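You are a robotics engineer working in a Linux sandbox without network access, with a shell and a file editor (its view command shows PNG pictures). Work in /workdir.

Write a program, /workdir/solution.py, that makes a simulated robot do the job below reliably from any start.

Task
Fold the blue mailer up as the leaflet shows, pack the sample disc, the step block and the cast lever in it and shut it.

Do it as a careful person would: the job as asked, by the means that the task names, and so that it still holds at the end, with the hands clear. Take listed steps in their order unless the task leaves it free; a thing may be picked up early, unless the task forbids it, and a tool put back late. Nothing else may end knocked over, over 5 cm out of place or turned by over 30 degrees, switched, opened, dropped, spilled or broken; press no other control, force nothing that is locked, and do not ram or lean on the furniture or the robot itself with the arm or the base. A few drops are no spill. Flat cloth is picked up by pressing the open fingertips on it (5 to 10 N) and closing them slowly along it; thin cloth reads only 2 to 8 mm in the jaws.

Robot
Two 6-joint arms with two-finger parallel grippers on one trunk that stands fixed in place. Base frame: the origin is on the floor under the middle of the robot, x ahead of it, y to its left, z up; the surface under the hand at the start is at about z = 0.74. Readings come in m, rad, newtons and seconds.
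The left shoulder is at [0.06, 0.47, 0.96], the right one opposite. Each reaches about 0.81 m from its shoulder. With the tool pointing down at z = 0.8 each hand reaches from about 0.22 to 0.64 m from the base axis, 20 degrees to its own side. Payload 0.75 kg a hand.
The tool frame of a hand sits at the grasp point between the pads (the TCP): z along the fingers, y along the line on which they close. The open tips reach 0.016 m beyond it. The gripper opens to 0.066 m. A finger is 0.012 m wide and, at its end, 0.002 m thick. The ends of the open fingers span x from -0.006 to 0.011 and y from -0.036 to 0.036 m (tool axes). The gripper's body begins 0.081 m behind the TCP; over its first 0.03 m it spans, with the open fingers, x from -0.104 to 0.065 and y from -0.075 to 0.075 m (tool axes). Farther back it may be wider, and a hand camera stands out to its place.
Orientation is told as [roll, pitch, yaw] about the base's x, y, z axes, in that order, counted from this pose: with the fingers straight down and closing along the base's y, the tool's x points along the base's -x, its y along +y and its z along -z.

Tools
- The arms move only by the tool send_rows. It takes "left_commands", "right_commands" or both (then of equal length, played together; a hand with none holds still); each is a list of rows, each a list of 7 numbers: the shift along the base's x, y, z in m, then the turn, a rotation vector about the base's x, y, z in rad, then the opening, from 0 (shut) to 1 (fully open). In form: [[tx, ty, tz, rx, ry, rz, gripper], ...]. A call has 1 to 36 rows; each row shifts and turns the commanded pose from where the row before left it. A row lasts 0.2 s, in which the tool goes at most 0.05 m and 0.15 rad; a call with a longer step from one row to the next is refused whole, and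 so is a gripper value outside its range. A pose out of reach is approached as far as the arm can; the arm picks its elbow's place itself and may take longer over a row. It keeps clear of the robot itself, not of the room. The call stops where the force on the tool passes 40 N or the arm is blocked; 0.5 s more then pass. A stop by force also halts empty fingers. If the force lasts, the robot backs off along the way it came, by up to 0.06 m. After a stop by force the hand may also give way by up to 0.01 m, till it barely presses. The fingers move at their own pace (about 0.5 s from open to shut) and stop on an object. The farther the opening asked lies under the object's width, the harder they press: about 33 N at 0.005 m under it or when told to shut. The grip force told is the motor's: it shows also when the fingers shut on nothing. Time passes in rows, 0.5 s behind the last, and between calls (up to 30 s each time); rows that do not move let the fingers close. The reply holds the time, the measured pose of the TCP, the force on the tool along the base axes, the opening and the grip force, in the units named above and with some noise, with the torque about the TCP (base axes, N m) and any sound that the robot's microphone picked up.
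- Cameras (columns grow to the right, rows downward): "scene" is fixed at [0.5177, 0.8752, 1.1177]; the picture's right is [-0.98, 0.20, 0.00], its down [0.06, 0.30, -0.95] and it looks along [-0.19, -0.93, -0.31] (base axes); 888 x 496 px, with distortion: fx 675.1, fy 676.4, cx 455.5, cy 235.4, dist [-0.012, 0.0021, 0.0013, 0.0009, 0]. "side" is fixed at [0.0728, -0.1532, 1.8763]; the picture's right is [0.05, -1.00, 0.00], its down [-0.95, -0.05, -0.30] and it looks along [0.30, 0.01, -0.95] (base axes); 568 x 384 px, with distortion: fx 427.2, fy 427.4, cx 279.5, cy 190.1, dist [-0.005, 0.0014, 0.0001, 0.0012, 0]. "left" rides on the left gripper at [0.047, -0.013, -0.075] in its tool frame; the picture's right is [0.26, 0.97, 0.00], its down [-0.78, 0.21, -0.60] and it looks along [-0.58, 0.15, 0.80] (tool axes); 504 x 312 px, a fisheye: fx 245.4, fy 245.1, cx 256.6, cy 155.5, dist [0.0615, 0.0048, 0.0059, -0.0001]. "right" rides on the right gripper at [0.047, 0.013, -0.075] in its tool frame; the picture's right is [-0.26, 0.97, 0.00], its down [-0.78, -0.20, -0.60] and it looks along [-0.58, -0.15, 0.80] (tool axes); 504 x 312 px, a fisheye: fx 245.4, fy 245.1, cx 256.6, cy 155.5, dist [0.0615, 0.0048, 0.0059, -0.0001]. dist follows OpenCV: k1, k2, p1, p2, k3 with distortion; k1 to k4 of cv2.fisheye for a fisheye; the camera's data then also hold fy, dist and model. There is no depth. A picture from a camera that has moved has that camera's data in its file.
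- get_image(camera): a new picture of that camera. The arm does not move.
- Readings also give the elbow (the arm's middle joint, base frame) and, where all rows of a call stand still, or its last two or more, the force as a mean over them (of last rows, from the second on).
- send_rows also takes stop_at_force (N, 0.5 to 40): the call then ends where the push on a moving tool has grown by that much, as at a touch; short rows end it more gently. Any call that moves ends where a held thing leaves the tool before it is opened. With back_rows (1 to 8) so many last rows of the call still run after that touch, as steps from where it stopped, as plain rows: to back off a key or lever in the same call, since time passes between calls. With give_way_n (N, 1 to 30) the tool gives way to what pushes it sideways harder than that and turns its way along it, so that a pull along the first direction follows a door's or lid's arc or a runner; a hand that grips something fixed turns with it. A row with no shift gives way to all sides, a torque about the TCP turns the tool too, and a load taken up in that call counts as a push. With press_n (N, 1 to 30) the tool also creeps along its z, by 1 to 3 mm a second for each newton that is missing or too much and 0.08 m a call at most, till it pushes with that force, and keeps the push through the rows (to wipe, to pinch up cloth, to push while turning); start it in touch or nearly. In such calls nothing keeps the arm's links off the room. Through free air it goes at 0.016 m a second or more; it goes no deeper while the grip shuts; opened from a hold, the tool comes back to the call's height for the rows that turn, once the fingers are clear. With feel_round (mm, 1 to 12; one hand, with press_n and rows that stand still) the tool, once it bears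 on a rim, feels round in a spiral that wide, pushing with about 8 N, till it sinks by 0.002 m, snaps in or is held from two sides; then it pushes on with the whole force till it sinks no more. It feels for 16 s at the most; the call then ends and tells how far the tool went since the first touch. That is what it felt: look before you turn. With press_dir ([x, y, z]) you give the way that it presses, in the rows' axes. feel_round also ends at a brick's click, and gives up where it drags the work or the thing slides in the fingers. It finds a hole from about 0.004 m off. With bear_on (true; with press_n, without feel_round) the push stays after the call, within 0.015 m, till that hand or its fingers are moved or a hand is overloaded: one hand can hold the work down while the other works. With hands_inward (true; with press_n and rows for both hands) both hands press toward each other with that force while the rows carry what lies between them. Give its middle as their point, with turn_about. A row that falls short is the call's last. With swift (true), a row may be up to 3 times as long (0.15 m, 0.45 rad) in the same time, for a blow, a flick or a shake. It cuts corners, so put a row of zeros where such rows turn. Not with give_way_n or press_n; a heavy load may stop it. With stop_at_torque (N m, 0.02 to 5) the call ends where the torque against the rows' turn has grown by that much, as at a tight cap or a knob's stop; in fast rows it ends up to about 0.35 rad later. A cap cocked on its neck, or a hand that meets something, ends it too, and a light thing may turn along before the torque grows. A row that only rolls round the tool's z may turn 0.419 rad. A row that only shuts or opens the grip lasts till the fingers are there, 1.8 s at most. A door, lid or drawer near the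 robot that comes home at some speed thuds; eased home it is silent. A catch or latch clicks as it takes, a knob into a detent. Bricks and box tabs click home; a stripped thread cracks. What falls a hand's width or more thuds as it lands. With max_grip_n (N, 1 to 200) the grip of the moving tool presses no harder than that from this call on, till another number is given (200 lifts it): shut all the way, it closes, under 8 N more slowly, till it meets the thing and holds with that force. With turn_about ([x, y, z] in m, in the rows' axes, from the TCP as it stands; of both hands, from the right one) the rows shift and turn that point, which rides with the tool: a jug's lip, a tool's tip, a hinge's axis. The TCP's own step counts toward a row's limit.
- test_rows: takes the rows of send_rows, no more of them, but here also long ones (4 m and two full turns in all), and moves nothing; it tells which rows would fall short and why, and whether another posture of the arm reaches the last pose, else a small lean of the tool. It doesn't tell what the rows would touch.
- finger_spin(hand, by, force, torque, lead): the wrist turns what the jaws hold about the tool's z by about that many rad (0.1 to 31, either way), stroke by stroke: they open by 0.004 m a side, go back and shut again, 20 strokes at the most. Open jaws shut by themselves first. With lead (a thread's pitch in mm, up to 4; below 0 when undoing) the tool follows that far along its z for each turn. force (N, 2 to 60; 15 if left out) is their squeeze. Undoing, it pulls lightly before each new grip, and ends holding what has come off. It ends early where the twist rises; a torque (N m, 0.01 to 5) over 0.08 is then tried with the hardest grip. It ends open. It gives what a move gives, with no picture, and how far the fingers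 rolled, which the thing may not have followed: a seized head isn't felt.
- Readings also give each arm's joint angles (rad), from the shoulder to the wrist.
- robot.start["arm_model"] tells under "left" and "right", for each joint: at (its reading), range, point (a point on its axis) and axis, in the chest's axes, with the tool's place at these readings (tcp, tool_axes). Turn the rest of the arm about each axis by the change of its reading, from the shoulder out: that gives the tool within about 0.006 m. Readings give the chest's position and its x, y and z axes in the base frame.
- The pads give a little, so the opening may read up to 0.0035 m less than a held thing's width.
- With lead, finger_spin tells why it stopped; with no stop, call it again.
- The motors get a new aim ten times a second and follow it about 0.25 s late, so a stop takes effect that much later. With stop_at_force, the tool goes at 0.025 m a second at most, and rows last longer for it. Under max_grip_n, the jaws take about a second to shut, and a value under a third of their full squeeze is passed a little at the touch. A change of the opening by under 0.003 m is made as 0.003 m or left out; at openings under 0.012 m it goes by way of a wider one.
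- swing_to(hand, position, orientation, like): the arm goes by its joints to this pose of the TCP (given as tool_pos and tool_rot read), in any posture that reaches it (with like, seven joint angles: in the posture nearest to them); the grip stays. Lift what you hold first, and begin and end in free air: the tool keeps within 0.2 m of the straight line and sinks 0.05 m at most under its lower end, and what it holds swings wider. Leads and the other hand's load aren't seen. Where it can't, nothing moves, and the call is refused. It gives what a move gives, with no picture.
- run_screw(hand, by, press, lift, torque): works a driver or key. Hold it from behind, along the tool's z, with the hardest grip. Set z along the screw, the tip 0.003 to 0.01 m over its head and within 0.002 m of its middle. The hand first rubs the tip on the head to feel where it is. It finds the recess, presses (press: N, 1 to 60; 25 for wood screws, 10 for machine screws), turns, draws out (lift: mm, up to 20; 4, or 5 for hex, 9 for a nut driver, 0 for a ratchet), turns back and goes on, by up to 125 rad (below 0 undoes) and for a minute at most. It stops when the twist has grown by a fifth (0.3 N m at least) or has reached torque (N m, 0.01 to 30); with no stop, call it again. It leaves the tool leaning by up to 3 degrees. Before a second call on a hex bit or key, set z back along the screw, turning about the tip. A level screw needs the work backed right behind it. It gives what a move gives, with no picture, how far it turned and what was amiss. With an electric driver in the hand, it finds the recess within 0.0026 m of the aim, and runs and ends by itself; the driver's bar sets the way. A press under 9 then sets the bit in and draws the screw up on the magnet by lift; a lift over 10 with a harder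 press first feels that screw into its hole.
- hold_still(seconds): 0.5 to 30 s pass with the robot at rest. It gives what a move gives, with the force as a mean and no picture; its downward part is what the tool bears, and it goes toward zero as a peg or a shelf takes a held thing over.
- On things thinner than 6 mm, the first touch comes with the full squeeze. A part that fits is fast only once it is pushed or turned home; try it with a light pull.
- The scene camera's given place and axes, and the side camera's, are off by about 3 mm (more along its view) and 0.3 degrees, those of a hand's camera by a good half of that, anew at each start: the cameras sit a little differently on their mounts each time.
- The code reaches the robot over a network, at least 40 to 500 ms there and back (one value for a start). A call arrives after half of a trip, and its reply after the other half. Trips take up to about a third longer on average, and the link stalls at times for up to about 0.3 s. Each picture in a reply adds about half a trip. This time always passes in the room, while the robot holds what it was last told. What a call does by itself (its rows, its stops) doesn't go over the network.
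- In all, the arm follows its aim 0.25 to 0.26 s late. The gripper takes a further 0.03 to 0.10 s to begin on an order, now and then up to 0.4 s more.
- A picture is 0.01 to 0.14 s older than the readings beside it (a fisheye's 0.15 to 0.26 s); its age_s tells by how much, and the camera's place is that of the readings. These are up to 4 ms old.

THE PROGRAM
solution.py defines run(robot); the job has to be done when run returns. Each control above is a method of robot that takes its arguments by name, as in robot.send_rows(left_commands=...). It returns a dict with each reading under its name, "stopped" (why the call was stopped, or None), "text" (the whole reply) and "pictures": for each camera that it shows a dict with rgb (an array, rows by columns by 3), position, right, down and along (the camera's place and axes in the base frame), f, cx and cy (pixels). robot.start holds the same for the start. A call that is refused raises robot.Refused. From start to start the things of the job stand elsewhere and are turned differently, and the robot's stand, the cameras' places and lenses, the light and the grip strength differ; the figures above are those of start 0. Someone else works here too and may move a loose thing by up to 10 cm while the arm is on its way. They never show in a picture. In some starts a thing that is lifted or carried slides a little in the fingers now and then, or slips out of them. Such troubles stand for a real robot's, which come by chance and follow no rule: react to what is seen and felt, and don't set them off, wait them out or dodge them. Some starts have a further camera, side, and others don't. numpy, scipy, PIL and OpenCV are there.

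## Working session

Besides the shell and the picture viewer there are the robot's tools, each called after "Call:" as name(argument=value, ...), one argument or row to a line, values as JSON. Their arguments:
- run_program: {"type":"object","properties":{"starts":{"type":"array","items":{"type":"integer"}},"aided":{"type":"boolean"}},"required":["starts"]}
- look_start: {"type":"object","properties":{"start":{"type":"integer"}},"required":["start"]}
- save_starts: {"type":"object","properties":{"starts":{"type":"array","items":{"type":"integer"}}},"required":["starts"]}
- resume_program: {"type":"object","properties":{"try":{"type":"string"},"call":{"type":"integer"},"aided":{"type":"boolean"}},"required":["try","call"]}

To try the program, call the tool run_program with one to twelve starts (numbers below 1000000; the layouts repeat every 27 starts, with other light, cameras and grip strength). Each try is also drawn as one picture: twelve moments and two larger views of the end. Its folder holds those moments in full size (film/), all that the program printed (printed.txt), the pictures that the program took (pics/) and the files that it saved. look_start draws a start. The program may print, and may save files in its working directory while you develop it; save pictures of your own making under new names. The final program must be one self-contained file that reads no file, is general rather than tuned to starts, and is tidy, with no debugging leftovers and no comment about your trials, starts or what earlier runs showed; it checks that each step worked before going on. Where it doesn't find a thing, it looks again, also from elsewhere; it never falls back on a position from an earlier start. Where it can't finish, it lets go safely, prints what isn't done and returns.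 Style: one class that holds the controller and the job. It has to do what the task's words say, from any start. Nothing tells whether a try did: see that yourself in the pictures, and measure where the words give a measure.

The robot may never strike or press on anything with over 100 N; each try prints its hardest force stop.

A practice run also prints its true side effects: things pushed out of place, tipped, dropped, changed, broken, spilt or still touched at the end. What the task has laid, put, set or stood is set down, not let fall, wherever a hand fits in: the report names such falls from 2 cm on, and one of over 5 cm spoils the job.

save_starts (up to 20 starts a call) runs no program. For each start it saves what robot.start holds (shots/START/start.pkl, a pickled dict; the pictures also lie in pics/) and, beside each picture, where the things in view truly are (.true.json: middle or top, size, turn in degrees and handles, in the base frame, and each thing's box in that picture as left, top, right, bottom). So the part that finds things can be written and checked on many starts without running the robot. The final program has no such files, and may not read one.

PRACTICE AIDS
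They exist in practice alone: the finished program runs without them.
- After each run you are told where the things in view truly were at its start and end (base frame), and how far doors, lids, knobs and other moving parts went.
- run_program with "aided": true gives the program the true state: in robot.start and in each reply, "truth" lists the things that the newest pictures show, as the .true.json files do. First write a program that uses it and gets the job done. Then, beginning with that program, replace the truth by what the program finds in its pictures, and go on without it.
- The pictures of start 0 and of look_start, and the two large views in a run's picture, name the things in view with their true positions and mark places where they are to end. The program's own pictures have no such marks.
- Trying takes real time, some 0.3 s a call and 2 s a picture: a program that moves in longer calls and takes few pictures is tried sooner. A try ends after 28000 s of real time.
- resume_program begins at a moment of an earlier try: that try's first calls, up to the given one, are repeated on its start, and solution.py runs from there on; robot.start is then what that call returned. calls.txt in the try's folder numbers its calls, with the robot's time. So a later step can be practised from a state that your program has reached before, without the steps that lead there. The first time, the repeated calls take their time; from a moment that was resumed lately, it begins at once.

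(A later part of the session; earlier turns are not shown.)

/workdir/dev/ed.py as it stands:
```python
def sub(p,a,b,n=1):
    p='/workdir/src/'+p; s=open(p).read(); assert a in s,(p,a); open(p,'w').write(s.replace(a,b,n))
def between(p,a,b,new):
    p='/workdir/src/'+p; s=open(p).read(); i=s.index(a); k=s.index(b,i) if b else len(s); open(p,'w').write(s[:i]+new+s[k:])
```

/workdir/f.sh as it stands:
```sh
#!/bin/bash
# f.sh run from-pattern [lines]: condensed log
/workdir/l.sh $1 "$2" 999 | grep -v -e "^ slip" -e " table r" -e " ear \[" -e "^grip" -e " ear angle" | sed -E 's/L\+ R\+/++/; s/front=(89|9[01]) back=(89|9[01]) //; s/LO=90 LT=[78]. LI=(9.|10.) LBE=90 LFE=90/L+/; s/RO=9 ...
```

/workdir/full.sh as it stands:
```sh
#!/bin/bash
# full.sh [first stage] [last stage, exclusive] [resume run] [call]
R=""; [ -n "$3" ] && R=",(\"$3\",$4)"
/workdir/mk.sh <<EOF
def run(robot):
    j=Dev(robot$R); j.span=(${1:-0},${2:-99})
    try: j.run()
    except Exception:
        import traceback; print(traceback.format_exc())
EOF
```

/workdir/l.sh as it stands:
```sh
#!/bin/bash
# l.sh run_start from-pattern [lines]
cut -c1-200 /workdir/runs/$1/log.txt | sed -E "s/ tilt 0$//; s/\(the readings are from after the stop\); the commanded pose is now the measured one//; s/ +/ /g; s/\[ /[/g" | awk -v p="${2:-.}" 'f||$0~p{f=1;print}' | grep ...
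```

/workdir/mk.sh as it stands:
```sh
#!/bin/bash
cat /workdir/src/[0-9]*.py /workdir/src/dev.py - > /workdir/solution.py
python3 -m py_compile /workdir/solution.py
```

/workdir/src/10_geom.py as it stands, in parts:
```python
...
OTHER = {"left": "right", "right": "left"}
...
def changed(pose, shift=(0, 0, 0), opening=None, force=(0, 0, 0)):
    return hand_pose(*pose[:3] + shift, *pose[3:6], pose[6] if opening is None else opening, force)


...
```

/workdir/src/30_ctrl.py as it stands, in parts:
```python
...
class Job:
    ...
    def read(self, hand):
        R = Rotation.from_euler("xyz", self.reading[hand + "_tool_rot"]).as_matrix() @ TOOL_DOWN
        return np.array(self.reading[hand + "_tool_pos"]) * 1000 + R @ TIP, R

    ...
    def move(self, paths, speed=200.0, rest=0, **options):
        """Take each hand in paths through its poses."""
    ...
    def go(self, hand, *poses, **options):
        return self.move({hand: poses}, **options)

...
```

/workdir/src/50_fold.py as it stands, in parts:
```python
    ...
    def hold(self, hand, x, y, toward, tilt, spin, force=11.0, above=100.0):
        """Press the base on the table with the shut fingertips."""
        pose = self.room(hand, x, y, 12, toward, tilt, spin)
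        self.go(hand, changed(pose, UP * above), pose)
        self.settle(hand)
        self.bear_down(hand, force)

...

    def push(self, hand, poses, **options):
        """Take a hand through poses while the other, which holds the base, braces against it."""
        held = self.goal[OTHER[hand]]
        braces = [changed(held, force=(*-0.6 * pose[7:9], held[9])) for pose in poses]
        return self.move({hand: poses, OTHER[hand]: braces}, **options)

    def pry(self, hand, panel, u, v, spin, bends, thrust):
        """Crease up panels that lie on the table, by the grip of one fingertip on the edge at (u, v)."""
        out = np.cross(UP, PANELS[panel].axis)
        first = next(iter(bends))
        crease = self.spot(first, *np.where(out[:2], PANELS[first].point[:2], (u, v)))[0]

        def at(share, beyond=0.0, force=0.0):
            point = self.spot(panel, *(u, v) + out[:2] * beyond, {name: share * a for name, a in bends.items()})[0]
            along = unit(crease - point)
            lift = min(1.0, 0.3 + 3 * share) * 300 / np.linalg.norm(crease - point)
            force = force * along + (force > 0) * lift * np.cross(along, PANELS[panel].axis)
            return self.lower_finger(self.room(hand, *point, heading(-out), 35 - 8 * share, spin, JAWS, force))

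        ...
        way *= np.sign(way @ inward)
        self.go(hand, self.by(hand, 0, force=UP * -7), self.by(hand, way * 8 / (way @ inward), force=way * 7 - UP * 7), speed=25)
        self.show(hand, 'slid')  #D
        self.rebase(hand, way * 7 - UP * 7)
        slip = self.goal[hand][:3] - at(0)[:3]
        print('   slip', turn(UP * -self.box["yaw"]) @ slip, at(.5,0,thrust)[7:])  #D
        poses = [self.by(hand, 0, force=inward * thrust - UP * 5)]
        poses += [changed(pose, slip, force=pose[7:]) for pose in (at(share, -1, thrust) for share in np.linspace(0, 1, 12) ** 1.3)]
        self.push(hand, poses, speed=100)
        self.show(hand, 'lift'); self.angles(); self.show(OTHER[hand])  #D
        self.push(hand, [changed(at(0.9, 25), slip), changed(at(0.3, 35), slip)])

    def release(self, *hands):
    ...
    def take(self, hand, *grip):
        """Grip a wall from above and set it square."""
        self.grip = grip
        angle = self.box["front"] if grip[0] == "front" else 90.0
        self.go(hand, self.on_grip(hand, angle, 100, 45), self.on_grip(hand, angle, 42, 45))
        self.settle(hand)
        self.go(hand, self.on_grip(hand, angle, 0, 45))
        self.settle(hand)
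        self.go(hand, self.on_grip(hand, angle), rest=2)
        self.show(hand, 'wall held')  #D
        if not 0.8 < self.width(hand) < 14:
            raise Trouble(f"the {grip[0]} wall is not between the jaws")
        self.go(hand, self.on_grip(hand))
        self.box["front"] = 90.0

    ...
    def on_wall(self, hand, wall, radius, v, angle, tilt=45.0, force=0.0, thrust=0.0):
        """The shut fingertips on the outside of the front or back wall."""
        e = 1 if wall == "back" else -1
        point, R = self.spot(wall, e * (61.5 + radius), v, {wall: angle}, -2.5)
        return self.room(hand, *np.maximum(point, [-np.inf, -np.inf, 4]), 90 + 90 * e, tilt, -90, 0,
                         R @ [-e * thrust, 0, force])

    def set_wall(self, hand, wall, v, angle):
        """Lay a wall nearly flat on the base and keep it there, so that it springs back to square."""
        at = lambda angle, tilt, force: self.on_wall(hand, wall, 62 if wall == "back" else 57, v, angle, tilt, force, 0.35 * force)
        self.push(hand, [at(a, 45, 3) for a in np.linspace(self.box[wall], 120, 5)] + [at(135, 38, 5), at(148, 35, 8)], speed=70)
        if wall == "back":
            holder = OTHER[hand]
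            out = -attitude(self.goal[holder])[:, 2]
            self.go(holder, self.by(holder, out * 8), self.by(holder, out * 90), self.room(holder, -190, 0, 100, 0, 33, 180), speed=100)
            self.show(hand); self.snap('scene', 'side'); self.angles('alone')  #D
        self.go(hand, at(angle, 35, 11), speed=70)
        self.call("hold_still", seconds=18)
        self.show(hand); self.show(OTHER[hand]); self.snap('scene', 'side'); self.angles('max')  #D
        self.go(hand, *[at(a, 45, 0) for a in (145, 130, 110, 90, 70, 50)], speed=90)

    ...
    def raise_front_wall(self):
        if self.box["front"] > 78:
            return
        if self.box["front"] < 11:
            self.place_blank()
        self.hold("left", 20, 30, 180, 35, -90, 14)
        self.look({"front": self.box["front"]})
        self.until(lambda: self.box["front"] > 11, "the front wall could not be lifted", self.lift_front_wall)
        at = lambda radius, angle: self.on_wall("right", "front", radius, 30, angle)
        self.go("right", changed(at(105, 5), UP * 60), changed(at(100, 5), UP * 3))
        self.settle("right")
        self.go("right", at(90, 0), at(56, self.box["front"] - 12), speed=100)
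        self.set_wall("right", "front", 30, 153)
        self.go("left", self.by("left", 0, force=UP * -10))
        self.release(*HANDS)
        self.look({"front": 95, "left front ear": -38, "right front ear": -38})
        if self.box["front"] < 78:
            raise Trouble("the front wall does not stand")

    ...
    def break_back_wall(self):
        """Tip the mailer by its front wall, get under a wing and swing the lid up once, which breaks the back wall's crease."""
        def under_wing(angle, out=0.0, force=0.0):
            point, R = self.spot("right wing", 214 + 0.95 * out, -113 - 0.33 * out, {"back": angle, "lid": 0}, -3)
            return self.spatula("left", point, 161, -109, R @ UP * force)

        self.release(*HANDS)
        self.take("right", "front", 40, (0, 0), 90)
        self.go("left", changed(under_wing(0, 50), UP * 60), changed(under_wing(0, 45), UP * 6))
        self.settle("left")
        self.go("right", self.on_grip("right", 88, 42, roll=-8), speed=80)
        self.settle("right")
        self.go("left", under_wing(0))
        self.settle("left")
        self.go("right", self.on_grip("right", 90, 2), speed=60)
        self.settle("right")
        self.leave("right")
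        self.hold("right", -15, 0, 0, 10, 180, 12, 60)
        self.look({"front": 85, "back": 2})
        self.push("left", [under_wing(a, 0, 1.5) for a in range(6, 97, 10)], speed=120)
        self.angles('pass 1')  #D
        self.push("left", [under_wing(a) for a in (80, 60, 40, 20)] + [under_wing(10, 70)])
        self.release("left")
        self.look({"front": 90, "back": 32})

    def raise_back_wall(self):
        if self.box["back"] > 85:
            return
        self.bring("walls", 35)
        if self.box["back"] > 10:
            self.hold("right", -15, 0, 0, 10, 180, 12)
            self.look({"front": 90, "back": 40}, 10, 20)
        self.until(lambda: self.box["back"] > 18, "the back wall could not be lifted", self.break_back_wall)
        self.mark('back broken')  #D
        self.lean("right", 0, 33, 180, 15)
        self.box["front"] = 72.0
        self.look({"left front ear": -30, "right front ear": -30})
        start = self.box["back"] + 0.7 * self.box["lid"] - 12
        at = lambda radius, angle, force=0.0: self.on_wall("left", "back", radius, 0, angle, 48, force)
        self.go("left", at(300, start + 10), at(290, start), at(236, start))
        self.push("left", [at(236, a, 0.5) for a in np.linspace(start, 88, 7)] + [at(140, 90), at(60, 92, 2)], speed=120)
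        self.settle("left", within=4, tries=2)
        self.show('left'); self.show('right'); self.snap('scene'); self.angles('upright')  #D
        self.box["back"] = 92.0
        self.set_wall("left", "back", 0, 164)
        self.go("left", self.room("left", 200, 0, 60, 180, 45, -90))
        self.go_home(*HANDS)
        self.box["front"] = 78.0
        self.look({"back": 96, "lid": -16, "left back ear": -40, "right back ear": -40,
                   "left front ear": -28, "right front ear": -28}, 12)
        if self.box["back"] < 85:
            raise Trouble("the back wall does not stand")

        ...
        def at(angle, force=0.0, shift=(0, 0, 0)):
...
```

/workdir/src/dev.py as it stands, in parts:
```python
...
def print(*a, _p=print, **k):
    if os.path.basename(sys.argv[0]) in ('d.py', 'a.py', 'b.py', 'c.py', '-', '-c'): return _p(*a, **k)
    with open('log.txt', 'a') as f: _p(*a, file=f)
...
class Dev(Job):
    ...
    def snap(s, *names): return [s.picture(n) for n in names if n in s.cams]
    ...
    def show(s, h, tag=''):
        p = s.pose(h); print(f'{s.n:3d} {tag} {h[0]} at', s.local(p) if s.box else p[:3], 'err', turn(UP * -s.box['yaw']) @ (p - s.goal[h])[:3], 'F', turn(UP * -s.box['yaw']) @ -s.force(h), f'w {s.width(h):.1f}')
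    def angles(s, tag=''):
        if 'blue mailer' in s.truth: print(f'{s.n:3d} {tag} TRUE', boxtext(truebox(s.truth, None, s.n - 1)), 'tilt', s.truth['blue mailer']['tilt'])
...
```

```bash
cd /workdir; cat > /tmp/e.py <<'EOF'
exec(open('/workdir/dev/ed.py').read())
between('50_fold.py','    def push(self, hand, poses, **options):','    def pry(self','')
sub('50_fold.py','''        self.push(hand, poses, speed=100)
''','''        held = self.goal[OTHER[hand]]
        self.go(OTHER[hand], changed(held, force=held[7:] - 0.5 * thrust * inward))
        self.go(hand, *poses, speed=100)
''')
sub('50_fold.py','''        self.push(hand, [changed(at(0.9, 25), slip), changed(at(0.3, 35), slip)])
''','''        self.move({hand: [changed(at(0.9, 25), slip), changed(at(0.3, 35), slip)], OTHER[hand]: [held]})
''')
sub('50_fold.py','''self.push(hand, [at(a, 45, 3) for a in np.linspace(self.box[wall], 120, 5)] + [at(135, 38, 5), at(148, 35, 8)], speed=70)''','''self.go(hand, *[at(a, 45, 3) for a in np.linspace(self.box[wall], 120, 5)], at(135, 38, 5), at(148, 35, 8), speed=70)''')
sub('50_fold.py','''self.push("left", [under_wing(a, 0, 1.5) for a in range(6, 97, 10)], speed=120)''','''self.go("left", *[under_wing(a, 0, 1.5) for a in range(6, 97, 10)], speed=120)''')
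sub('50_fold.py','''self.push("left", [under_wing(a) for a in (80, 60, 40, 20)] + [under_wing(10, 70)])''','''self.go("left", *[under_wing(a) for a in (80, 60, 40, 20)], under_wing(10, 70))''')
sub('50_fold.py','''self.push("left", [at(236, a, 0.5) for a in np.linspace(start, 88, 7)] + [at(140, 90), at(60, 92, 2)], speed=120)''','''self.go("left", *[at(236, a, 0.5) for a in np.linspace(start, 88, 7)], at(140, 90), at(60, 92, 2), speed=120)''')
sub('50_fold.py','''        self.move({hand: [changed(at(0.9, 25), slip), changed(at(0.3, 35), slip)], OTHER[hand]: [held]})
''','''        self.go(OTHER[hand], held)
        self.go(hand, changed(at(0.9, 25), slip), changed(at(0.3, 35), slip))
''')
EOF
python3 /tmp/e.py; grep -n "push(" src/*.py; ./full.sh 2 4 088_start10 169
```

```text
(no output)
```

Call:
resume_program(
  try="088_start10",
  call=169,
  aided=true,
)

```text
start 10: the program ran to its end; ended at 700 s after 234 calls; force stops 1, the hardest at 40 N; side effects: none; picture: runs/089_start10/film.png
truly, at the start (base frame, m): blue mailer middle [0.344, 0.008, 0.741], turned -93.0 degrees; sample disc middle [0.569, 0.255, 0.748], turned -180.0 degrees; blue mailer inside top [0.348, 0.007, 0.743], turned -93.0 degrees; step block middle [0.594, 0.43, 0.748], turned 9.0 degrees; cast lever middle [0.533, -0.218, 0.748], turned -68.0 degrees; blue mailer right outer wall middle [0.338, -0.125, 0.741], turned to 0.0 degrees (shut 90.0, open 0.0); blue mailer right wall top middle [0.336, -0.163, 0.741], turned to 0.0 degrees (shut 90.0, open 0.0); blue mailer left inner wall middle [0.354, 0.215, 0.741], turned to 0.0 degrees (shut 90.0, open 0.0); blue mailer right back ear middle [0.433, -0.119, 0.741], turned to 0.0 degrees (shut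 90.0, open 0.0); blue mailer right front ear middle [0.244, -0.11, 0.741], turned to -0.0 degrees (shut 90.0, open 0.0); blue mailer back wall middle [0.44, 0.003, 0.741], turned to -0.0 degrees (shut 90.0, open 0.0); blue mailer right inner wall middle [0.334, -0.2, 0.741], turned to 0.0 degrees (shut 90.0, open 0.0); blue mailer front wall middle [0.249, 0.012, 0.741], turned to 0.0 degrees (shut 90.0, open 0.0); blue mailer left wall top middle [0.352, 0.178, 0.741], turned to 0.0 degrees (shut 90.0, open 0.0); blue mailer left back ear middle [0.445, 0.125, 0.741], turned to 0.0 degrees (shut 90.0, open 0.0); blue mailer right lid wing middle [0.53, -0.114, 0.741], turned to 0.0 degrees (shut 90.0, open 0.0)
truly, at the end (base frame, m): blue mailer middle [0.379, 0.031, 0.741], turned -8.0 degrees; sample disc middle [0.528, 0.438, 0.748], turned 26.0 degrees; blue mailer inside top [0.379, 0.035, 0.743], turned -8.0 degrees; step block middle [0.424, 0.437, 0.748], turned 0.0 degrees; cast lever middle [0.431, -0.439, 0.748], turned -178.0 degrees; blue mailer tuck flap middle [0.391, 0.116, 0.958], turned to -0.9 degrees (shut 90.0, open 0.0); blue mailer left lid wing middle [0.277, 0.114, 0.869], turned to 0.8 degrees (shut 90.0, open 0.0); blue mailer lid middle [0.389, 0.097, 0.869], turned to -17.2 degrees (shut 90.0, open 0.0); blue mailer left back ear middle [0.276, 0.125, 0.776], turned to -43.5 degrees (shut 90.0, open 0.0); blue mailer back wall middle [0.387, 0.089, 0.776], turned to 95.7 degrees (shut 90.0, open 0.0); blue mailer right lid wing middle [0.5, 0.081, 0.869], turned to 0.8 degrees (shut 90.0, open 0.0); blue mailer right back ear middle [0.504, 0.091, 0.776], turned to -43.5 degrees (shut 90.0, open 0.0); blue mailer front wall middle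 [0.369, -0.035, 0.775], turned to 80.9 degrees (shut 90.0, open 0.0); blue mailer right front ear middle [0.484, -0.067, 0.772], turned to -33.4 degrees (shut 90.0, open 0.0); blue mailer left outer wall middle [0.247, 0.051, 0.742], turned to 0.1 degrees (shut 90.0, open 0.0); blue mailer left front ear middle [0.25, -0.032, 0.772], turned to -33.9 degrees (shut 90.0, open 0.0)
truly, parts that move: blue mailer right outer wall turns from 90 (shut) to 0 (open) degrees: 0 at the start, 0 to 0.5 on the way, 0.2 at the end; blue mailer right wall top turns from 90 (shut) to 0 (open) degrees: 0 at the start, -0.2 to 0.2 on the way, -0.2 at the end; blue mailer left inner wall turns from 90 (shut) to 0 (open) degrees: 0 at the start, 0 to 0.1 on the way, 0 at the end; blue mailer right back ear turns from 90 (shut) to 0 (open) degrees: 0 at the start, -76.4 to 0.4 on the way, -43.5 at the end; blue mailer right front ear turns from 90 (shut) to 0 (open) degrees: -0 at the start, -73.6 to 0.2 on the way, -33.4 at the end; blue mailer back wall turns from 90 (shut) to 0 (open) degrees: -0 at the start, -0.1 to 161.7 on the way, 95.7 at the end; blue mailer right inner wall turns from 90 (shut) to 0 (open) degrees: 0 at the start, -0.1 to 0 on the way, -0.1 at the end; blue mailer front wall turns from 90 (shut) to 0 (open) degrees: 0 at the start, 0 to 159.7 on the way, 80.9 at the end
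```

```bash
cd /workdir; ./f.sh 089_start10 . 60 150
```

```text
resumed; hands differ by [-0. -0.1 0. ] [-0.3 -0.1 0. ]
170 look (377,49,82.3) [732 0.96 x1] d(2.9,0.6,0.3) 
180 look (378,47,82.4) [445 0.95 x1] d(2.3,0.2,-0.6) 
190 slid r at [-101.8 41.2 19.9] err [-0.4 -2.1 -0. ] F [10.8 4.6 -5. ] w 65.9
192 lift r at [-52.4 50.6 80.1] err [17.8 9.4 9.2] F [3. -2. -0.4] w 65.9
192 TRUE (381,55,82.0) front=14
192 l at [23.9 26.3 3.3] err [2.1 -4.6 -0.3] F [-5.9 -1.5 -13.9] w 0.0
198 look (384,54,82.0) front=14 [411 0.98 x1] d(2.7,-0.6,-0.0) 
 # 204 ['stopped in row 12 (left hand): the force on the tool passed its limit at 40 N ']
raising the front wall: stopped in row 12 (left hand): the force on the tool passed its limit at 40 N 
==== TROUBLE 204
212 look (389,85,80.9) front=50 LFE=2 RFE=15 [682 0.93 x1] d(3.2,0.0,-0.1) LFE=-2
227 look (390,84,80.9) front=51 LFE=2 RFE=15 [452 0.92 x1] d(3.1,0.1,-0.1) front=76 LFE=-2 RFE=-2
236 r at [-11.4 32.4 19.9] err [0.4 2.4 -9.6] F [1.9 0.4 -13. ] w 0.0
236 l at [20.8 29.3 2.9] err [0.2 -2. -0.3] F [-2. -4. -17.6] w 0.0
238 max TRUE (389,86,81.0) front=160 LFE=-74 RFE=-74
245 look (392,86,81.1) front=96 LFE=-42 RFE=-43 [795 0.96 x1] d(2.3,-0.4,0.1) 
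==== MARK raising the front wall 247 t 436.6
 # 248 ['right hand out of reach, approached as far as the arm can: row 15 (row 15: the arm is stretched; short by 0.019 m and 0.052 rad)']
 # 249 ['right hand out of reach, approached as far as the arm can: row 1 (row 1: the arm is stretched; short by 0.035 m and 0.052 rad)']
 # 250 ['right hand out of reach, approached as far as the arm can: row 1 (row 1: the arm is stretched; short by 0.037 m and 0.035 rad)']
 # 251 ['right hand out of reach, approached as far as the arm can: row 1 (row 1: joint 2 at its end (1 is at the shoulder); short by 0.038 m and 0.03
raising the back wall: the right hand does not get to its place
==== TROUBLE 251
 # 253 ['right hand out of reach, approached as far as the arm can: row 1 (row 1: the arm is stretched; short by 0.012 m and 0.0 rad)']
 # 254 ['right hand out of reach, approached as far as the arm can: row 1 (row 1: joint 2 at its end (1 is at the shoulder); short by 0.039 m and 0.01
259 look (392,86,81.1) front=96 LFE=-42 RFE=-43 [777 0.95 x1] d(2.4,-0.4,0.1) 
 # 265 ['right hand out of reach, approached as far as the arm can: row 15 (row 15: the arm is stretched; short by 0.02 m and 0.052 rad)']
 # 266 ['right hand out of reach, approached as far as the arm can: row 1 (row 1: the arm is stretched; short by 0.038 m and 0.052 rad)']
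 # 267 ['right hand out of reach, approached as far as the arm can: row 1 (row 1: joint 2 at its end (1 is at the shoulder); short by 0.038 m and 0.05
 # 268 ['right hand out of reach, approached as far as the arm can: row 1 (row 1: joint 2 at its end (1 is at the shoulder); short by 0.037 m and 0.03
raising the back wall: the right hand does not get to its place
==== TROUBLE 268
 # 270 ['right hand out of reach, approached as far as the arm can: row 1 (row 1: joint 2 at its end (1 is at the shoulder); short by 0.011 m and 0.0 
 # 271 ['right hand out of reach, approached as far as the arm can: row 1 (row 1: the arm is stretched; short by 0.037 m and 0.017 rad)']
276 look (392,86,81.1) front=96 LFE=-42 RFE=-43 [791 0.95 x1] d(2.4,-0.4,0.1) 
 # 282 ['right hand out of reach, approached as far as the arm can: row 15 (row 15: the arm is stretched; short by 0.019 m and 0.052 rad)']
 # 283 ['right hand out of reach, approached as far as the arm can: row 1 (row 1: joint 2 at its end (1 is at the shoulder); short by 0.026 m and 0.03
 # 284 ['right hand out of reach, approached as far as the arm can: row 1 (row 1: joint 2 at its end (1 is at the shoulder); short by 0.036 m and 0.03
 # 285 ['right hand out of reach, approached as far as the arm can: row 1 (row 1: joint 2 at its end (1 is at the shoulder); short by 0.026 m and 0.01
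 # 286 ['right hand out of reach, approached as far as the arm can: row 1 (row 1: joint 2 at its end (1 is at the shoulder); short by 0.023 m and 0.01
 # 287 ['right hand out of reach, approached as far as the arm can: row 1 (row 1: joint 2 at its end (1 is at the shoulder); short by 0.024 m and 0.01
 # 288 ['right hand out of reach, approached as far as the arm can: row 1 (row 1: joint 2 at its end (1 is at the shoulder); short by 0.012 m and 0.01
 # 289 ['right hand out of reach, approached as far as the arm can: row 1 (row 1: joint 2 at its end (1 is at the shoulder); short by 0.011 m and 0.01
 # 290 ['right hand out of reach, approached as far as the arm can: row 1 (row 1: joint 2 at its end (1 is at the shoulder); short by 0.003 m and 0.0 
290 wall held r at [-63.1 22.4 32.7] err [-6.6 2.4 -14.9] F [-5.2 2.5 1.4] w 23.0
raising the back wall: the front wall is not between the jaws
==== TROUBLE 290
 # 292 ['right hand out of reach, approached as far as the arm can: row 1 (row 1: joint 2 at its end (1 is at the shoulder); short by 0.01 m and 0.0 r
 # 293 ['right hand out of reach, approached as far as the arm can: row 1 (row 1: joint 2 at its end (1 is at the shoulder); short by 0.028 m and 0.0 
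298 look (392,86,81.1) front=96 LFE=-42 RFE=-43 [780 0.95 x1] d(2.4,-0.3,0.1) 
 # 304 ['right hand out of reach, approached as far as the arm can: row 15 (row 15: the arm is stretched; short by 0.022 m and 0.07 rad)']
 # 305 ['right hand out of reach, approached as far as the arm can: row 1 (row 1: the arm is stretched; short by 0.024 m and 0.035 rad)']
 # 306 ['right hand out of reach, approached as far as the arm can: row 1 (row 1: joint 2 at its end (1 is at the shoulder); short by 0.037 m and 0.03
 # 307 ['right hand out of reach, approached as far as the arm can: row 1 (row 1: the arm is stretched; short by 0.036 m and 0.035 rad)']
 # 308 ['right hand out of reach, approached as far as the arm can: row 1 (row 1: joint 2 at its end (1 is at the shoulder); short by 0.022 m and 0.01
 # 309 ['right hand out of reach, approached as far as the arm can: row 1 (row 1: joint 2 at its end (1 is at the shoulder); short by 0.026 m and 0.01
 # 310 ['right hand out of reach, approached as far as the arm can: row 1 (row 1: joint 2 at its end (1 is at the shoulder); short by 0.018 m and 0.0 
 # 311 ['right hand out of reach, approached as far as the arm can: row 1 (row 1: joint 2 at its end (1 is at the shoulder); short by 0.019 m and 0.03
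312 wall held r at [-55.1 20.1 57.5] err [1.4 0.1 9.9] F [-0.3 -1. -0.8] w 2.2
```

```bash
cd /workdir; ./l.sh 088_start10 "MARK raising the front" 12 | cut -c1-150; grep -c reach runs/088_start10/log.txt; ./l.sh 089_start10 "^312" 30 | cut -c1-130 | grep -v "out of reach"; grep -h -B1 -A1 "out of reach" runs/088_start0/log.txt runs/088_start9/log.txt | cut -c1-190
```

```text
==== MARK raising the front wall 276 t 463.1
282 wall held r at [-67.4 18.6 46.8] err [0.6 -1.4 -0.7] F [0.3 0.7 -6.6] w 1.8
289 look (378,46,85.1) front=83 LFE=-9 RFE=-10 [753 0.97 x1] d(2.4,0.1,0.1) 
302 wall held r at [-67.6 39.8 48.2] err [-0.2 -0.2 0.7] F [3.3 -1.2 -0.6] w 1.8
325 look (379,47,84.2) front=81 back=8 LFE=-9 RFE=-10 [267 0.93 x1] d(2.3,0.1,0.2) 
328 pass 1 TRUE (378,48,84.0) front=82 back=90 lid=9 LFE=-8 RFE=-8 RW=8
333 look (381,47,83.9) front=82 back=36 LFE=-10 RFE=-9 [263 0.91 x1] d(2.8,-1.4,-0.1) 
==== MARK back broken 335 t 562.7
343 look (383,51,84.0) front=72 back=35 LFE=-12 RFE=-11 [282 0.93 x1] d(2.8,-1.0,0.0) 
347 l at [64.5 1.3 62.7] err [2.6 1.3 1.3] F [-2.6 -0.3 -1. ] w 0.0
347 r at [-7.8 -3.3 5.7] err [1.2 -0.8 -0.5] F [3.6 -2.3 -16.5] w 0.0
348 upright TRUE (380,52,84.0) front=68 back=91 LFE=-8 RFE=-8
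0
312 wall held r at [-55.1 20.1 57.5] err [1.4 0.1 9.9] F [-0.3 -1. -0.8] w 2.2
321 look (381,43,84.7) front=96 LFE=-37 RFE=-37 [809 0.97 x1] d(2.6,0.3,-0.3) 
335 wall held r at [-57.9 40.5 48.2] err [-1. 0.5 0.5] F [4.2 -2.5 0.6] w 1.8
364 look (383,45,84.3) front=93 back=7 LFE=-35 RBE=-2 RFE=-36 [320 0.96 x1] d(2.5,0.1,0.3) 
367 pass 1 TRUE (380,45,84.0) front=93 back=90 lid=8 LFE=-33 RFE=-33 RW=8
372 look (383,44,84.1) front=93 back=37 LFE=-34 RBE=-2 RFE=-35 [347 0.95 x1] d(3.3,-0.8,0.1) 
==== MARK back broken 374 t 630.1
380 look (382,41,83.8) front=76 back=35 lid=-2 LFE=-33 RBE=-2 RFE=-35 [299 0.87 x1] d(3.4,-1.3,-0.2) 
386 l at [60.9 2.2 60.4] err [-1. 2.2 -1. ] F [-1.9 -0. -0.1] w 0.0
386 r at [-1.1 -3.6 6. ] err [1. -0.8 -0.8] F [3.7 -1.6 -20.1] w 0.0
387 upright TRUE (379,42,84.0) front=80 back=95 LFE=-33 RFE=-34
389 l at [12.6 0.7 34.3] err [2.3 0.7 -2. ] F [-2.5 0.6 -11.7] w 0.0
391 alone TRUE (380,38,84.0) front=80 back=147 lid=-19 LBE=-24 LFE=-31 RBE=-24 RFE=-31
393 l at [3.1 -1.3 19.9] err [0.5 -1.3 -1. ] F [2.6 0.7 -16.3] w 0.0
393 r at [-183.9 -2. 114.5] err [6.1 -2. 14.5] F [-0.7 0.7 -0.5] w 0.0
395 max TRUE (382,33,82.0) front=81 back=162 lid=-18 LBE=-76 LFE=-33 RBE=-76 RFE=-33
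401 look (382,32,81.5) front=80 back=97 lid=-19 LBE=-44 LFE=-32 RBE=-45 RFE=-28 [679 0.92 x1] d(2.9,0.9,-0.5) RFE=-33
==== MARK raising the back wall 403 t 698.4
spy 100 | lever 0.76 (652,-302,190) d(6,2,1)
   # 110 ["right hand out of reach, approached as far as the arm can: row 7 (row 7: the arm can't take that pose from this posture; short by 0.006 m and 0.052 rad)"]
110 drawn r at [ 273.  -410.4   10.9] err [20.2  7.3 -1.1] F [-3.7 -0.7  0.7] w 0.0
--
spy 61 | block 0.85 (616,258,150) d(-4,9,-4)
   # 72 ["left hand out of reach, approached as far as the arm can: row 6 (row 6: the arm can't take that pose from this posture; short by 0.009 m and 0.0 rad)"]
 72 drawn l at [133.5 249.5  17.9] err [10.4  1.5  3.9] F [-4.9 -1.  -2.9] w 0.0
```

```bash
cd /workdir; ./mk.sh <<'EOF'
def run(robot):
    j=Dev(robot,('089_start10',203))
    try:
        at = lambda angle, tilt, force: j.on_wall('right', 'front', 57, 30, angle, tilt, force, 0.35 * force)
        j.go('right', *[at(a, 45, 3) for a in np.linspace(j.box['front'], 94, 4)], speed=70)
        for a,t,f in [(100,45,3),(107,45,3),(114,45,3),(120,45,3),(125,43,3.6),(130,41,4.3),(135,38,5),(141,37,6.5),(148,35,8)]:
            j.go('right', at(a,t,f), speed=70); j.snap('scene','left'); j.show('right',a); j.show('left'); j.angles()
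    except Exception:
        import traceback; print(traceback.format_exc())
EOF
```

```text
(no output)
```

Call:
resume_program(
  try="089_start10",
  call=203,
  aided=true,
)

```text
start 10: the program ran to its end; ended at 374 s after 28 calls; force stops 0; side effects: labbox is still touched; labbox front is still touched; picture: runs/090_start10/film.png
truly, at the start (base frame, m): blue mailer middle [0.344, 0.008, 0.741], turned -93.0 degrees; sample disc middle [0.569, 0.255, 0.748], turned -180.0 degrees; blue mailer inside top [0.348, 0.007, 0.743], turned -93.0 degrees; step block middle [0.594, 0.43, 0.748], turned 9.0 degrees; cast lever middle [0.533, -0.218, 0.748], turned -68.0 degrees; blue mailer right outer wall middle [0.338, -0.125, 0.741], turned to 0.0 degrees (shut 90.0, open 0.0); blue mailer right wall top middle [0.336, -0.163, 0.741], turned to 0.0 degrees (shut 90.0, open 0.0); blue mailer left inner wall middle [0.354, 0.215, 0.741], turned to 0.0 degrees (shut 90.0, open 0.0); blue mailer right back ear middle [0.433, -0.119, 0.741], turned to 0.0 degrees (shut 90.0, open 0.0); blue mailer right front ear middle [0.244, -0.11, 0.741], turned to -0.0 degrees (shut 90.0, open 0.0); blue mailer back wall middle [0.44, 0.003, 0.741], turned to -0.0 degrees (shut 90.0, open 0.0); blue mailer right inner wall middle [0.334, -0.2, 0.741], turned to 0.0 degrees (shut 90.0, open 0.0); blue mailer front wall middle [0.249, 0.012, 0.741], turned to 0.0 degrees (shut 90.0, open 0.0); blue mailer left wall top middle [0.352, 0.178, 0.741], turned to 0.0 degrees (shut 90.0, open 0.0); blue mailer left back ear middle [0.445, 0.125, 0.741], turned to 0.0 degrees (shut 90.0, open 0.0); blue mailer right lid wing middle [0.53, -0.114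, 0.741], turned to 0.0 degrees (shut 90.0, open 0.0)
truly, at the end (base frame, m): blue mailer middle [0.381, 0.055, 0.741], turned -8.0 degrees; sample disc middle [0.528, 0.438, 0.748], turned 26.0 degrees; blue mailer inside top [0.382, 0.059, 0.743], turned -8.0 degrees; step block middle [0.424, 0.437, 0.748], turned 0.0 degrees; cast lever middle [0.431, -0.439, 0.748], turned -178.0 degrees; blue mailer front wall middle [0.377, 0.022, 0.76], turned to 147.7 degrees (shut 90.0, open 0.0); blue mailer back wall middle [0.395, 0.15, 0.741], turned to 0.0 degrees (shut 90.0, open 0.0); blue mailer left front ear middle [0.258, 0.031, 0.771], turned to -29.4 degrees (shut 90.0, open 0.0); blue mailer left outer wall middle [0.25, 0.073, 0.741], turned to 0.0 degrees (shut 90.0, open 0.0); blue mailer left back ear middle [0.273, 0.165, 0.742], turned to 0.3 degrees (shut 90.0, open 0.0); blue mailer right front ear middle [0.494, -0.002, 0.771], turned to -29.4 degrees (shut 90.0, open 0.0); blue mailer left wall top middle [0.212, 0.078, 0.742], turned to -0.0 degrees (shut 90.0, open 0.0); blue mailer right outer wall middle [0.513, 0.036, 0.742], turned to 0.1 degrees (shut 90.0, open 0.0); blue mailer right back ear middle [0.516, 0.132, 0.742], turned to 0.1 degrees (shut 90.0, open 0.0); blue mailer lid middle [0.407, 0.243, 0.742], turned to -0.0 degrees (shut 90.0, open 0.0); blue mailer left inner wall middle [0.175, 0.083, 0.741], turned to -0.0 degrees (shut 90.0, open 0.0)
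truly, parts that move: blue mailer right outer wall turns from 90 (shut) to 0 (open) degrees: 0 at the start, 0 to 0.1 on the way, 0.1 at the end; blue mailer right wall top turns from 90 (shut) to 0 (open) degrees: 0 at the start, 0 to 0 on the way, 0 at the end; blue mailer left inner wall turns from 90 (shut) to 0 (open) degrees: 0 at the start, 0 to 0 on the way, -0 at the end; blue mailer right back ear turns from 90 (shut) to 0 (open) degrees: 0 at the start, 0 to 0.1 on the way, 0.1 at the end; blue mailer right front ear turns from 90 (shut) to 0 (open) degrees: -0 at the start, -29.4 to 0.2 on the way, -29.4 at the end; blue mailer back wall turns from 90 (shut) to 0 (open) degrees: -0 at the start, -0 to -0 on the way, 0 at the end; blue mailer right inner wall turns from 90 (shut) to 0 (open) degrees: 0 at the start, 0 to 0 on the way, 0 at the end; blue mailer front wall turns from 90 (shut) to 0 (open) degrees: 0 at the start, 0 to 147.7 on the way, 147.7 at the end
```

```bash
cd /workdir; ./l.sh 090_start10 . 40 | cut -c1-130
```

```text
resumed; hands differ by [0.2 -0.4 0. ] [-0.3 -0.2 -0.1]
207 100 r at [-59. 27.2 53.4] err [-4.9 -2.8 -4.6] F [5.6 -2.1 -2.5] w 0.0
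207 l at [15.3 30.3 3.1] err [1.7 -5.1 -0.4] F [-3.3 -1.9 -14.7] w 0.0
207 TRUE (381,55,82.0) front=95
210 107 r at [-51.1 27.2 52.5] err [-3.9 -2.8 -4.1] F [6.5 -0.6 -2.4] w 0.0
210 l at [15.3 30.3 3.1] err [1.7 -5.1 -0.4] F [-2.2 -2.4 -15. ] w 0.0
210 TRUE (381,55,82.0) front=103
213 114 r at [-44.3 27.1 50.7] err [-3.7 -2.9 -3.8] F [6.2 -1.8 -3.8] w 0.0
213 l at [15.3 30.2 3.1] err [1.7 -5.2 -0.4] F [-2.7 -1.8 -15.9] w 0.0
213 TRUE (381,55,82.0) front=111
216 120 r at [-39.6 27.3 48.9] err [-4.5 -2.7 -3.2] F [4.9 -1.2 -3.7] w 0.0
216 l at [15.3 30.2 3.1] err [1.7 -5.2 -0.4] F [-2.6 -1.8 -14.7] w 0.0
216 TRUE (381,55,82.0) front=117
219 125 r at [-34.5 27.3 45.5] err [-3.6 -2.7 -4. ] F [4.8 -2.1 -4.1] w 0.0
219 l at [15.3 30.2 3.1] err [1.7 -5.2 -0.4] F [-2.4 -1.2 -14.5] w 0.0
219 TRUE (381,55,82.0) front=123
222 130 r at [-31.6 27.7 42.3] err [-4.8 -2.3 -4.4] F [3.6 -0.7 -4.6] w 0.0
222 l at [15.3 30.2 3.1] err [1.7 -5.2 -0.4] F [-2.2 -1.3 -15.3] w 0.0
222 TRUE (381,55,82.0) front=128
225 135 r at [-29.2 28.6 37.7] err [-6.3 -1.4 -5.7] F [3.8 -0.1 -5.3] w 0.0
225 l at [15.2 30.1 3.1] err [1.6 -5.3 -0.4] F [-2.5 -1.8 -14.9] w 0.0
225 TRUE (381,55,82.0) front=133
228 141 r at [-26. 28.7 33.6] err [-7.2 -1.3 -5.6] F [8.5 -2.1 -9.2] w 0.0
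228 l at [15.3 30.1 3.1] err [1.7 -5.3 -0.4] F [-3. -1.8 -14.2] w 0.0
228 TRUE (381,55,82.0) front=140 LFE=-10 RFE=-10
231 148 r at [-22. 28.3 28.9] err [-7.5 -1.7 -4.8] F [13.3 -5.6 -17.2] w 0.0
231 l at [15.5 30. 3. ] err [1.9 -5.4 -0.5] F [-1.3 -1.4 -15. ] w 0.0
231 TRUE (381,55,82.0) front=148 LFE=-29 RFE=-29
```

```bash
cd /workdir; cat > /tmp/e.py <<'EOF'
exec(open('/workdir/dev/ed.py').read())
sub('50_fold.py','''self.go(hand, *[at(a, 45, 3) for a in np.linspace(self.box[wall], 120, 5)], at(135, 38, 5), at(148, 35, 8), speed=70)''','''self.go(hand, *[at(a, 45, 3) for a in np.linspace(self.box[wall], 124, 5)], speed=70)
        self.go(hand, at(135, 38, 5), at(148, 35, 8), speed=12)  # here the ears meet the side panels''')
sub('50_fold.py','at(angle, 35, 11), speed=70','at(angle, 35, 11), speed=25')
sub('50_fold.py','self.hold("left", 20, 30, 180, 35, -90, 14)','self.hold("left", 20, 30, 180, 35, -90, 13)')
sub('50_fold.py','angle = self.box["front"] if grip[0] == "front" else 90.0','angle = min(self.box["front"], 87.0) if grip[0] == "front" else 90.0')
EOF
python3 /tmp/e.py; ./mk.sh <<'EOF'
def run(robot):
    j=Dev(robot,('089_start10',203))
    try:
        j.set_wall("right", "front", 30, 153)
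    except Exception:
        import traceback; print(traceback.format_exc())
EOF
```

```text
(no output)
```

Call:
resume_program(
  try="089_start10",
  call=203,
  aided=true,
)

```text
start 10: the program ran to its end; ended at 381 s after 7 calls; force stops 0; side effects: labbox is still touched; picture: runs/091_start10/film.png
truly, at the start (base frame, m): blue mailer middle [0.344, 0.008, 0.741], turned -93.0 degrees; sample disc middle [0.569, 0.255, 0.748], turned -180.0 degrees; blue mailer inside top [0.348, 0.007, 0.743], turned -93.0 degrees; step block middle [0.594, 0.43, 0.748], turned 9.0 degrees; cast lever middle [0.533, -0.218, 0.748], turned -68.0 degrees; blue mailer right outer wall middle [0.338, -0.125, 0.741], turned to 0.0 degrees (shut 90.0, open 0.0); blue mailer right wall top middle [0.336, -0.163, 0.741], turned to 0.0 degrees (shut 90.0, open 0.0); blue mailer left inner wall middle [0.354, 0.215, 0.741], turned to 0.0 degrees (shut 90.0, open 0.0); blue mailer right back ear middle [0.433, -0.119, 0.741], turned to 0.0 degrees (shut 90.0, open 0.0); blue mailer right front ear middle [0.244, -0.11, 0.741], turned to -0.0 degrees (shut 90.0, open 0.0); blue mailer back wall middle [0.44, 0.003, 0.741], turned to -0.0 degrees (shut 90.0, open 0.0); blue mailer right inner wall middle [0.334, -0.2, 0.741], turned to 0.0 degrees (shut 90.0, open 0.0); blue mailer front wall middle [0.249, 0.012, 0.741], turned to 0.0 degrees (shut 90.0, open 0.0); blue mailer left wall top middle [0.352, 0.178, 0.741], turned to 0.0 degrees (shut 90.0, open 0.0); blue mailer left back ear middle [0.445, 0.125, 0.741], turned to 0.0 degrees (shut 90.0, open 0.0); blue mailer right lid wing middle [0.53, -0.114, 0.741], turned to 0.0 degrees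 (shut 90.0, open 0.0)
truly, at the end (base frame, m): blue mailer middle [0.381, 0.055, 0.741], turned -8.0 degrees; sample disc middle [0.528, 0.438, 0.748], turned 26.0 degrees; step block middle [0.424, 0.437, 0.748], turned 0.0 degrees; cast lever middle [0.431, -0.439, 0.748], turned -178.0 degrees; blue mailer front wall middle [0.373, -0.003, 0.776], turned to 95.2 degrees (shut 90.0, open 0.0); blue mailer back wall middle [0.394, 0.15, 0.741], turned to 0.0 degrees (shut 90.0, open 0.0); blue mailer left front ear middle [0.256, -0.005, 0.776], turned to -40.5 degrees (shut 90.0, open 0.0); blue mailer left outer wall middle [0.25, 0.073, 0.742], turned to 0.0 degrees (shut 90.0, open 0.0); blue mailer left back ear middle [0.273, 0.165, 0.742], turned to 0.3 degrees (shut 90.0, open 0.0); blue mailer right front ear middle [0.486, -0.037, 0.776], turned to -40.5 degrees (shut 90.0, open 0.0); blue mailer left wall top middle [0.212, 0.078, 0.742], turned to -0.0 degrees (shut 90.0, open 0.0); blue mailer right outer wall middle [0.513, 0.036, 0.742], turned to 0.1 degrees (shut 90.0, open 0.0); blue mailer right back ear middle [0.516, 0.132, 0.742], turned to 0.1 degrees (shut 90.0, open 0.0); blue mailer lid middle [0.407, 0.243, 0.742], turned to -0.0 degrees (shut 90.0, open 0.0); blue mailer left inner wall middle [0.175, 0.083, 0.742], turned to -0.0 degrees (shut 90.0, open 0.0); blue mailer left lid wing middle [0.296, 0.259, 0.742], turned to 0.2 degrees (shut 90.0, open 0.0)
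truly, parts that move: blue mailer right outer wall turns from 90 (shut) to 0 (open) degrees: 0 at the start, 0 to 0.1 on the way, 0.1 at the end; blue mailer right wall top turns from 90 (shut) to 0 (open) degrees: 0 at the start, 0 to 0 on the way, 0 at the end; blue mailer left inner wall turns from 90 (shut) to 0 (open) degrees: 0 at the start, 0 to 0 on the way, -0 at the end; blue mailer right back ear turns from 90 (shut) to 0 (open) degrees: 0 at the start, 0 to 0.1 on the way, 0.1 at the end; blue mailer right front ear turns from 90 (shut) to 0 (open) degrees: -0 at the start, -71.5 to 0.2 on the way, -40.5 at the end; blue mailer back wall turns from 90 (shut) to 0 (open) degrees: -0 at the start, -0 to -0 on the way, 0 at the end; blue mailer right inner wall turns from 90 (shut) to 0 (open) degrees: 0 at the start, 0 to 0 on the way, 0 at the end; blue mailer front wall turns from 90 (shut) to 0 (open) degrees: 0 at the start, 0 to 159.1 on the way, 95.2 at the end
```

```bash
cd /workdir; ./l.sh 091_start10 . 40 | cut -c1-130; ./full.sh
```

```text
resumed; hands differ by [0.2 -0.4 0. ] [-0.3 -0.2 -0.1]
207 r at [-16.1 27.8 19.7] err [-4.2 -2.2 -9.8] F [1. 0.5 -11.1] w 0.0
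207 l at [15.2 30. 3.1] err [1.6 -5.4 -0.4] F [-3.1 -1.7 -15.8] w 0.0
209 max TRUE (381,55,82.0) front=159 LFE=-72 RFE=-72
```

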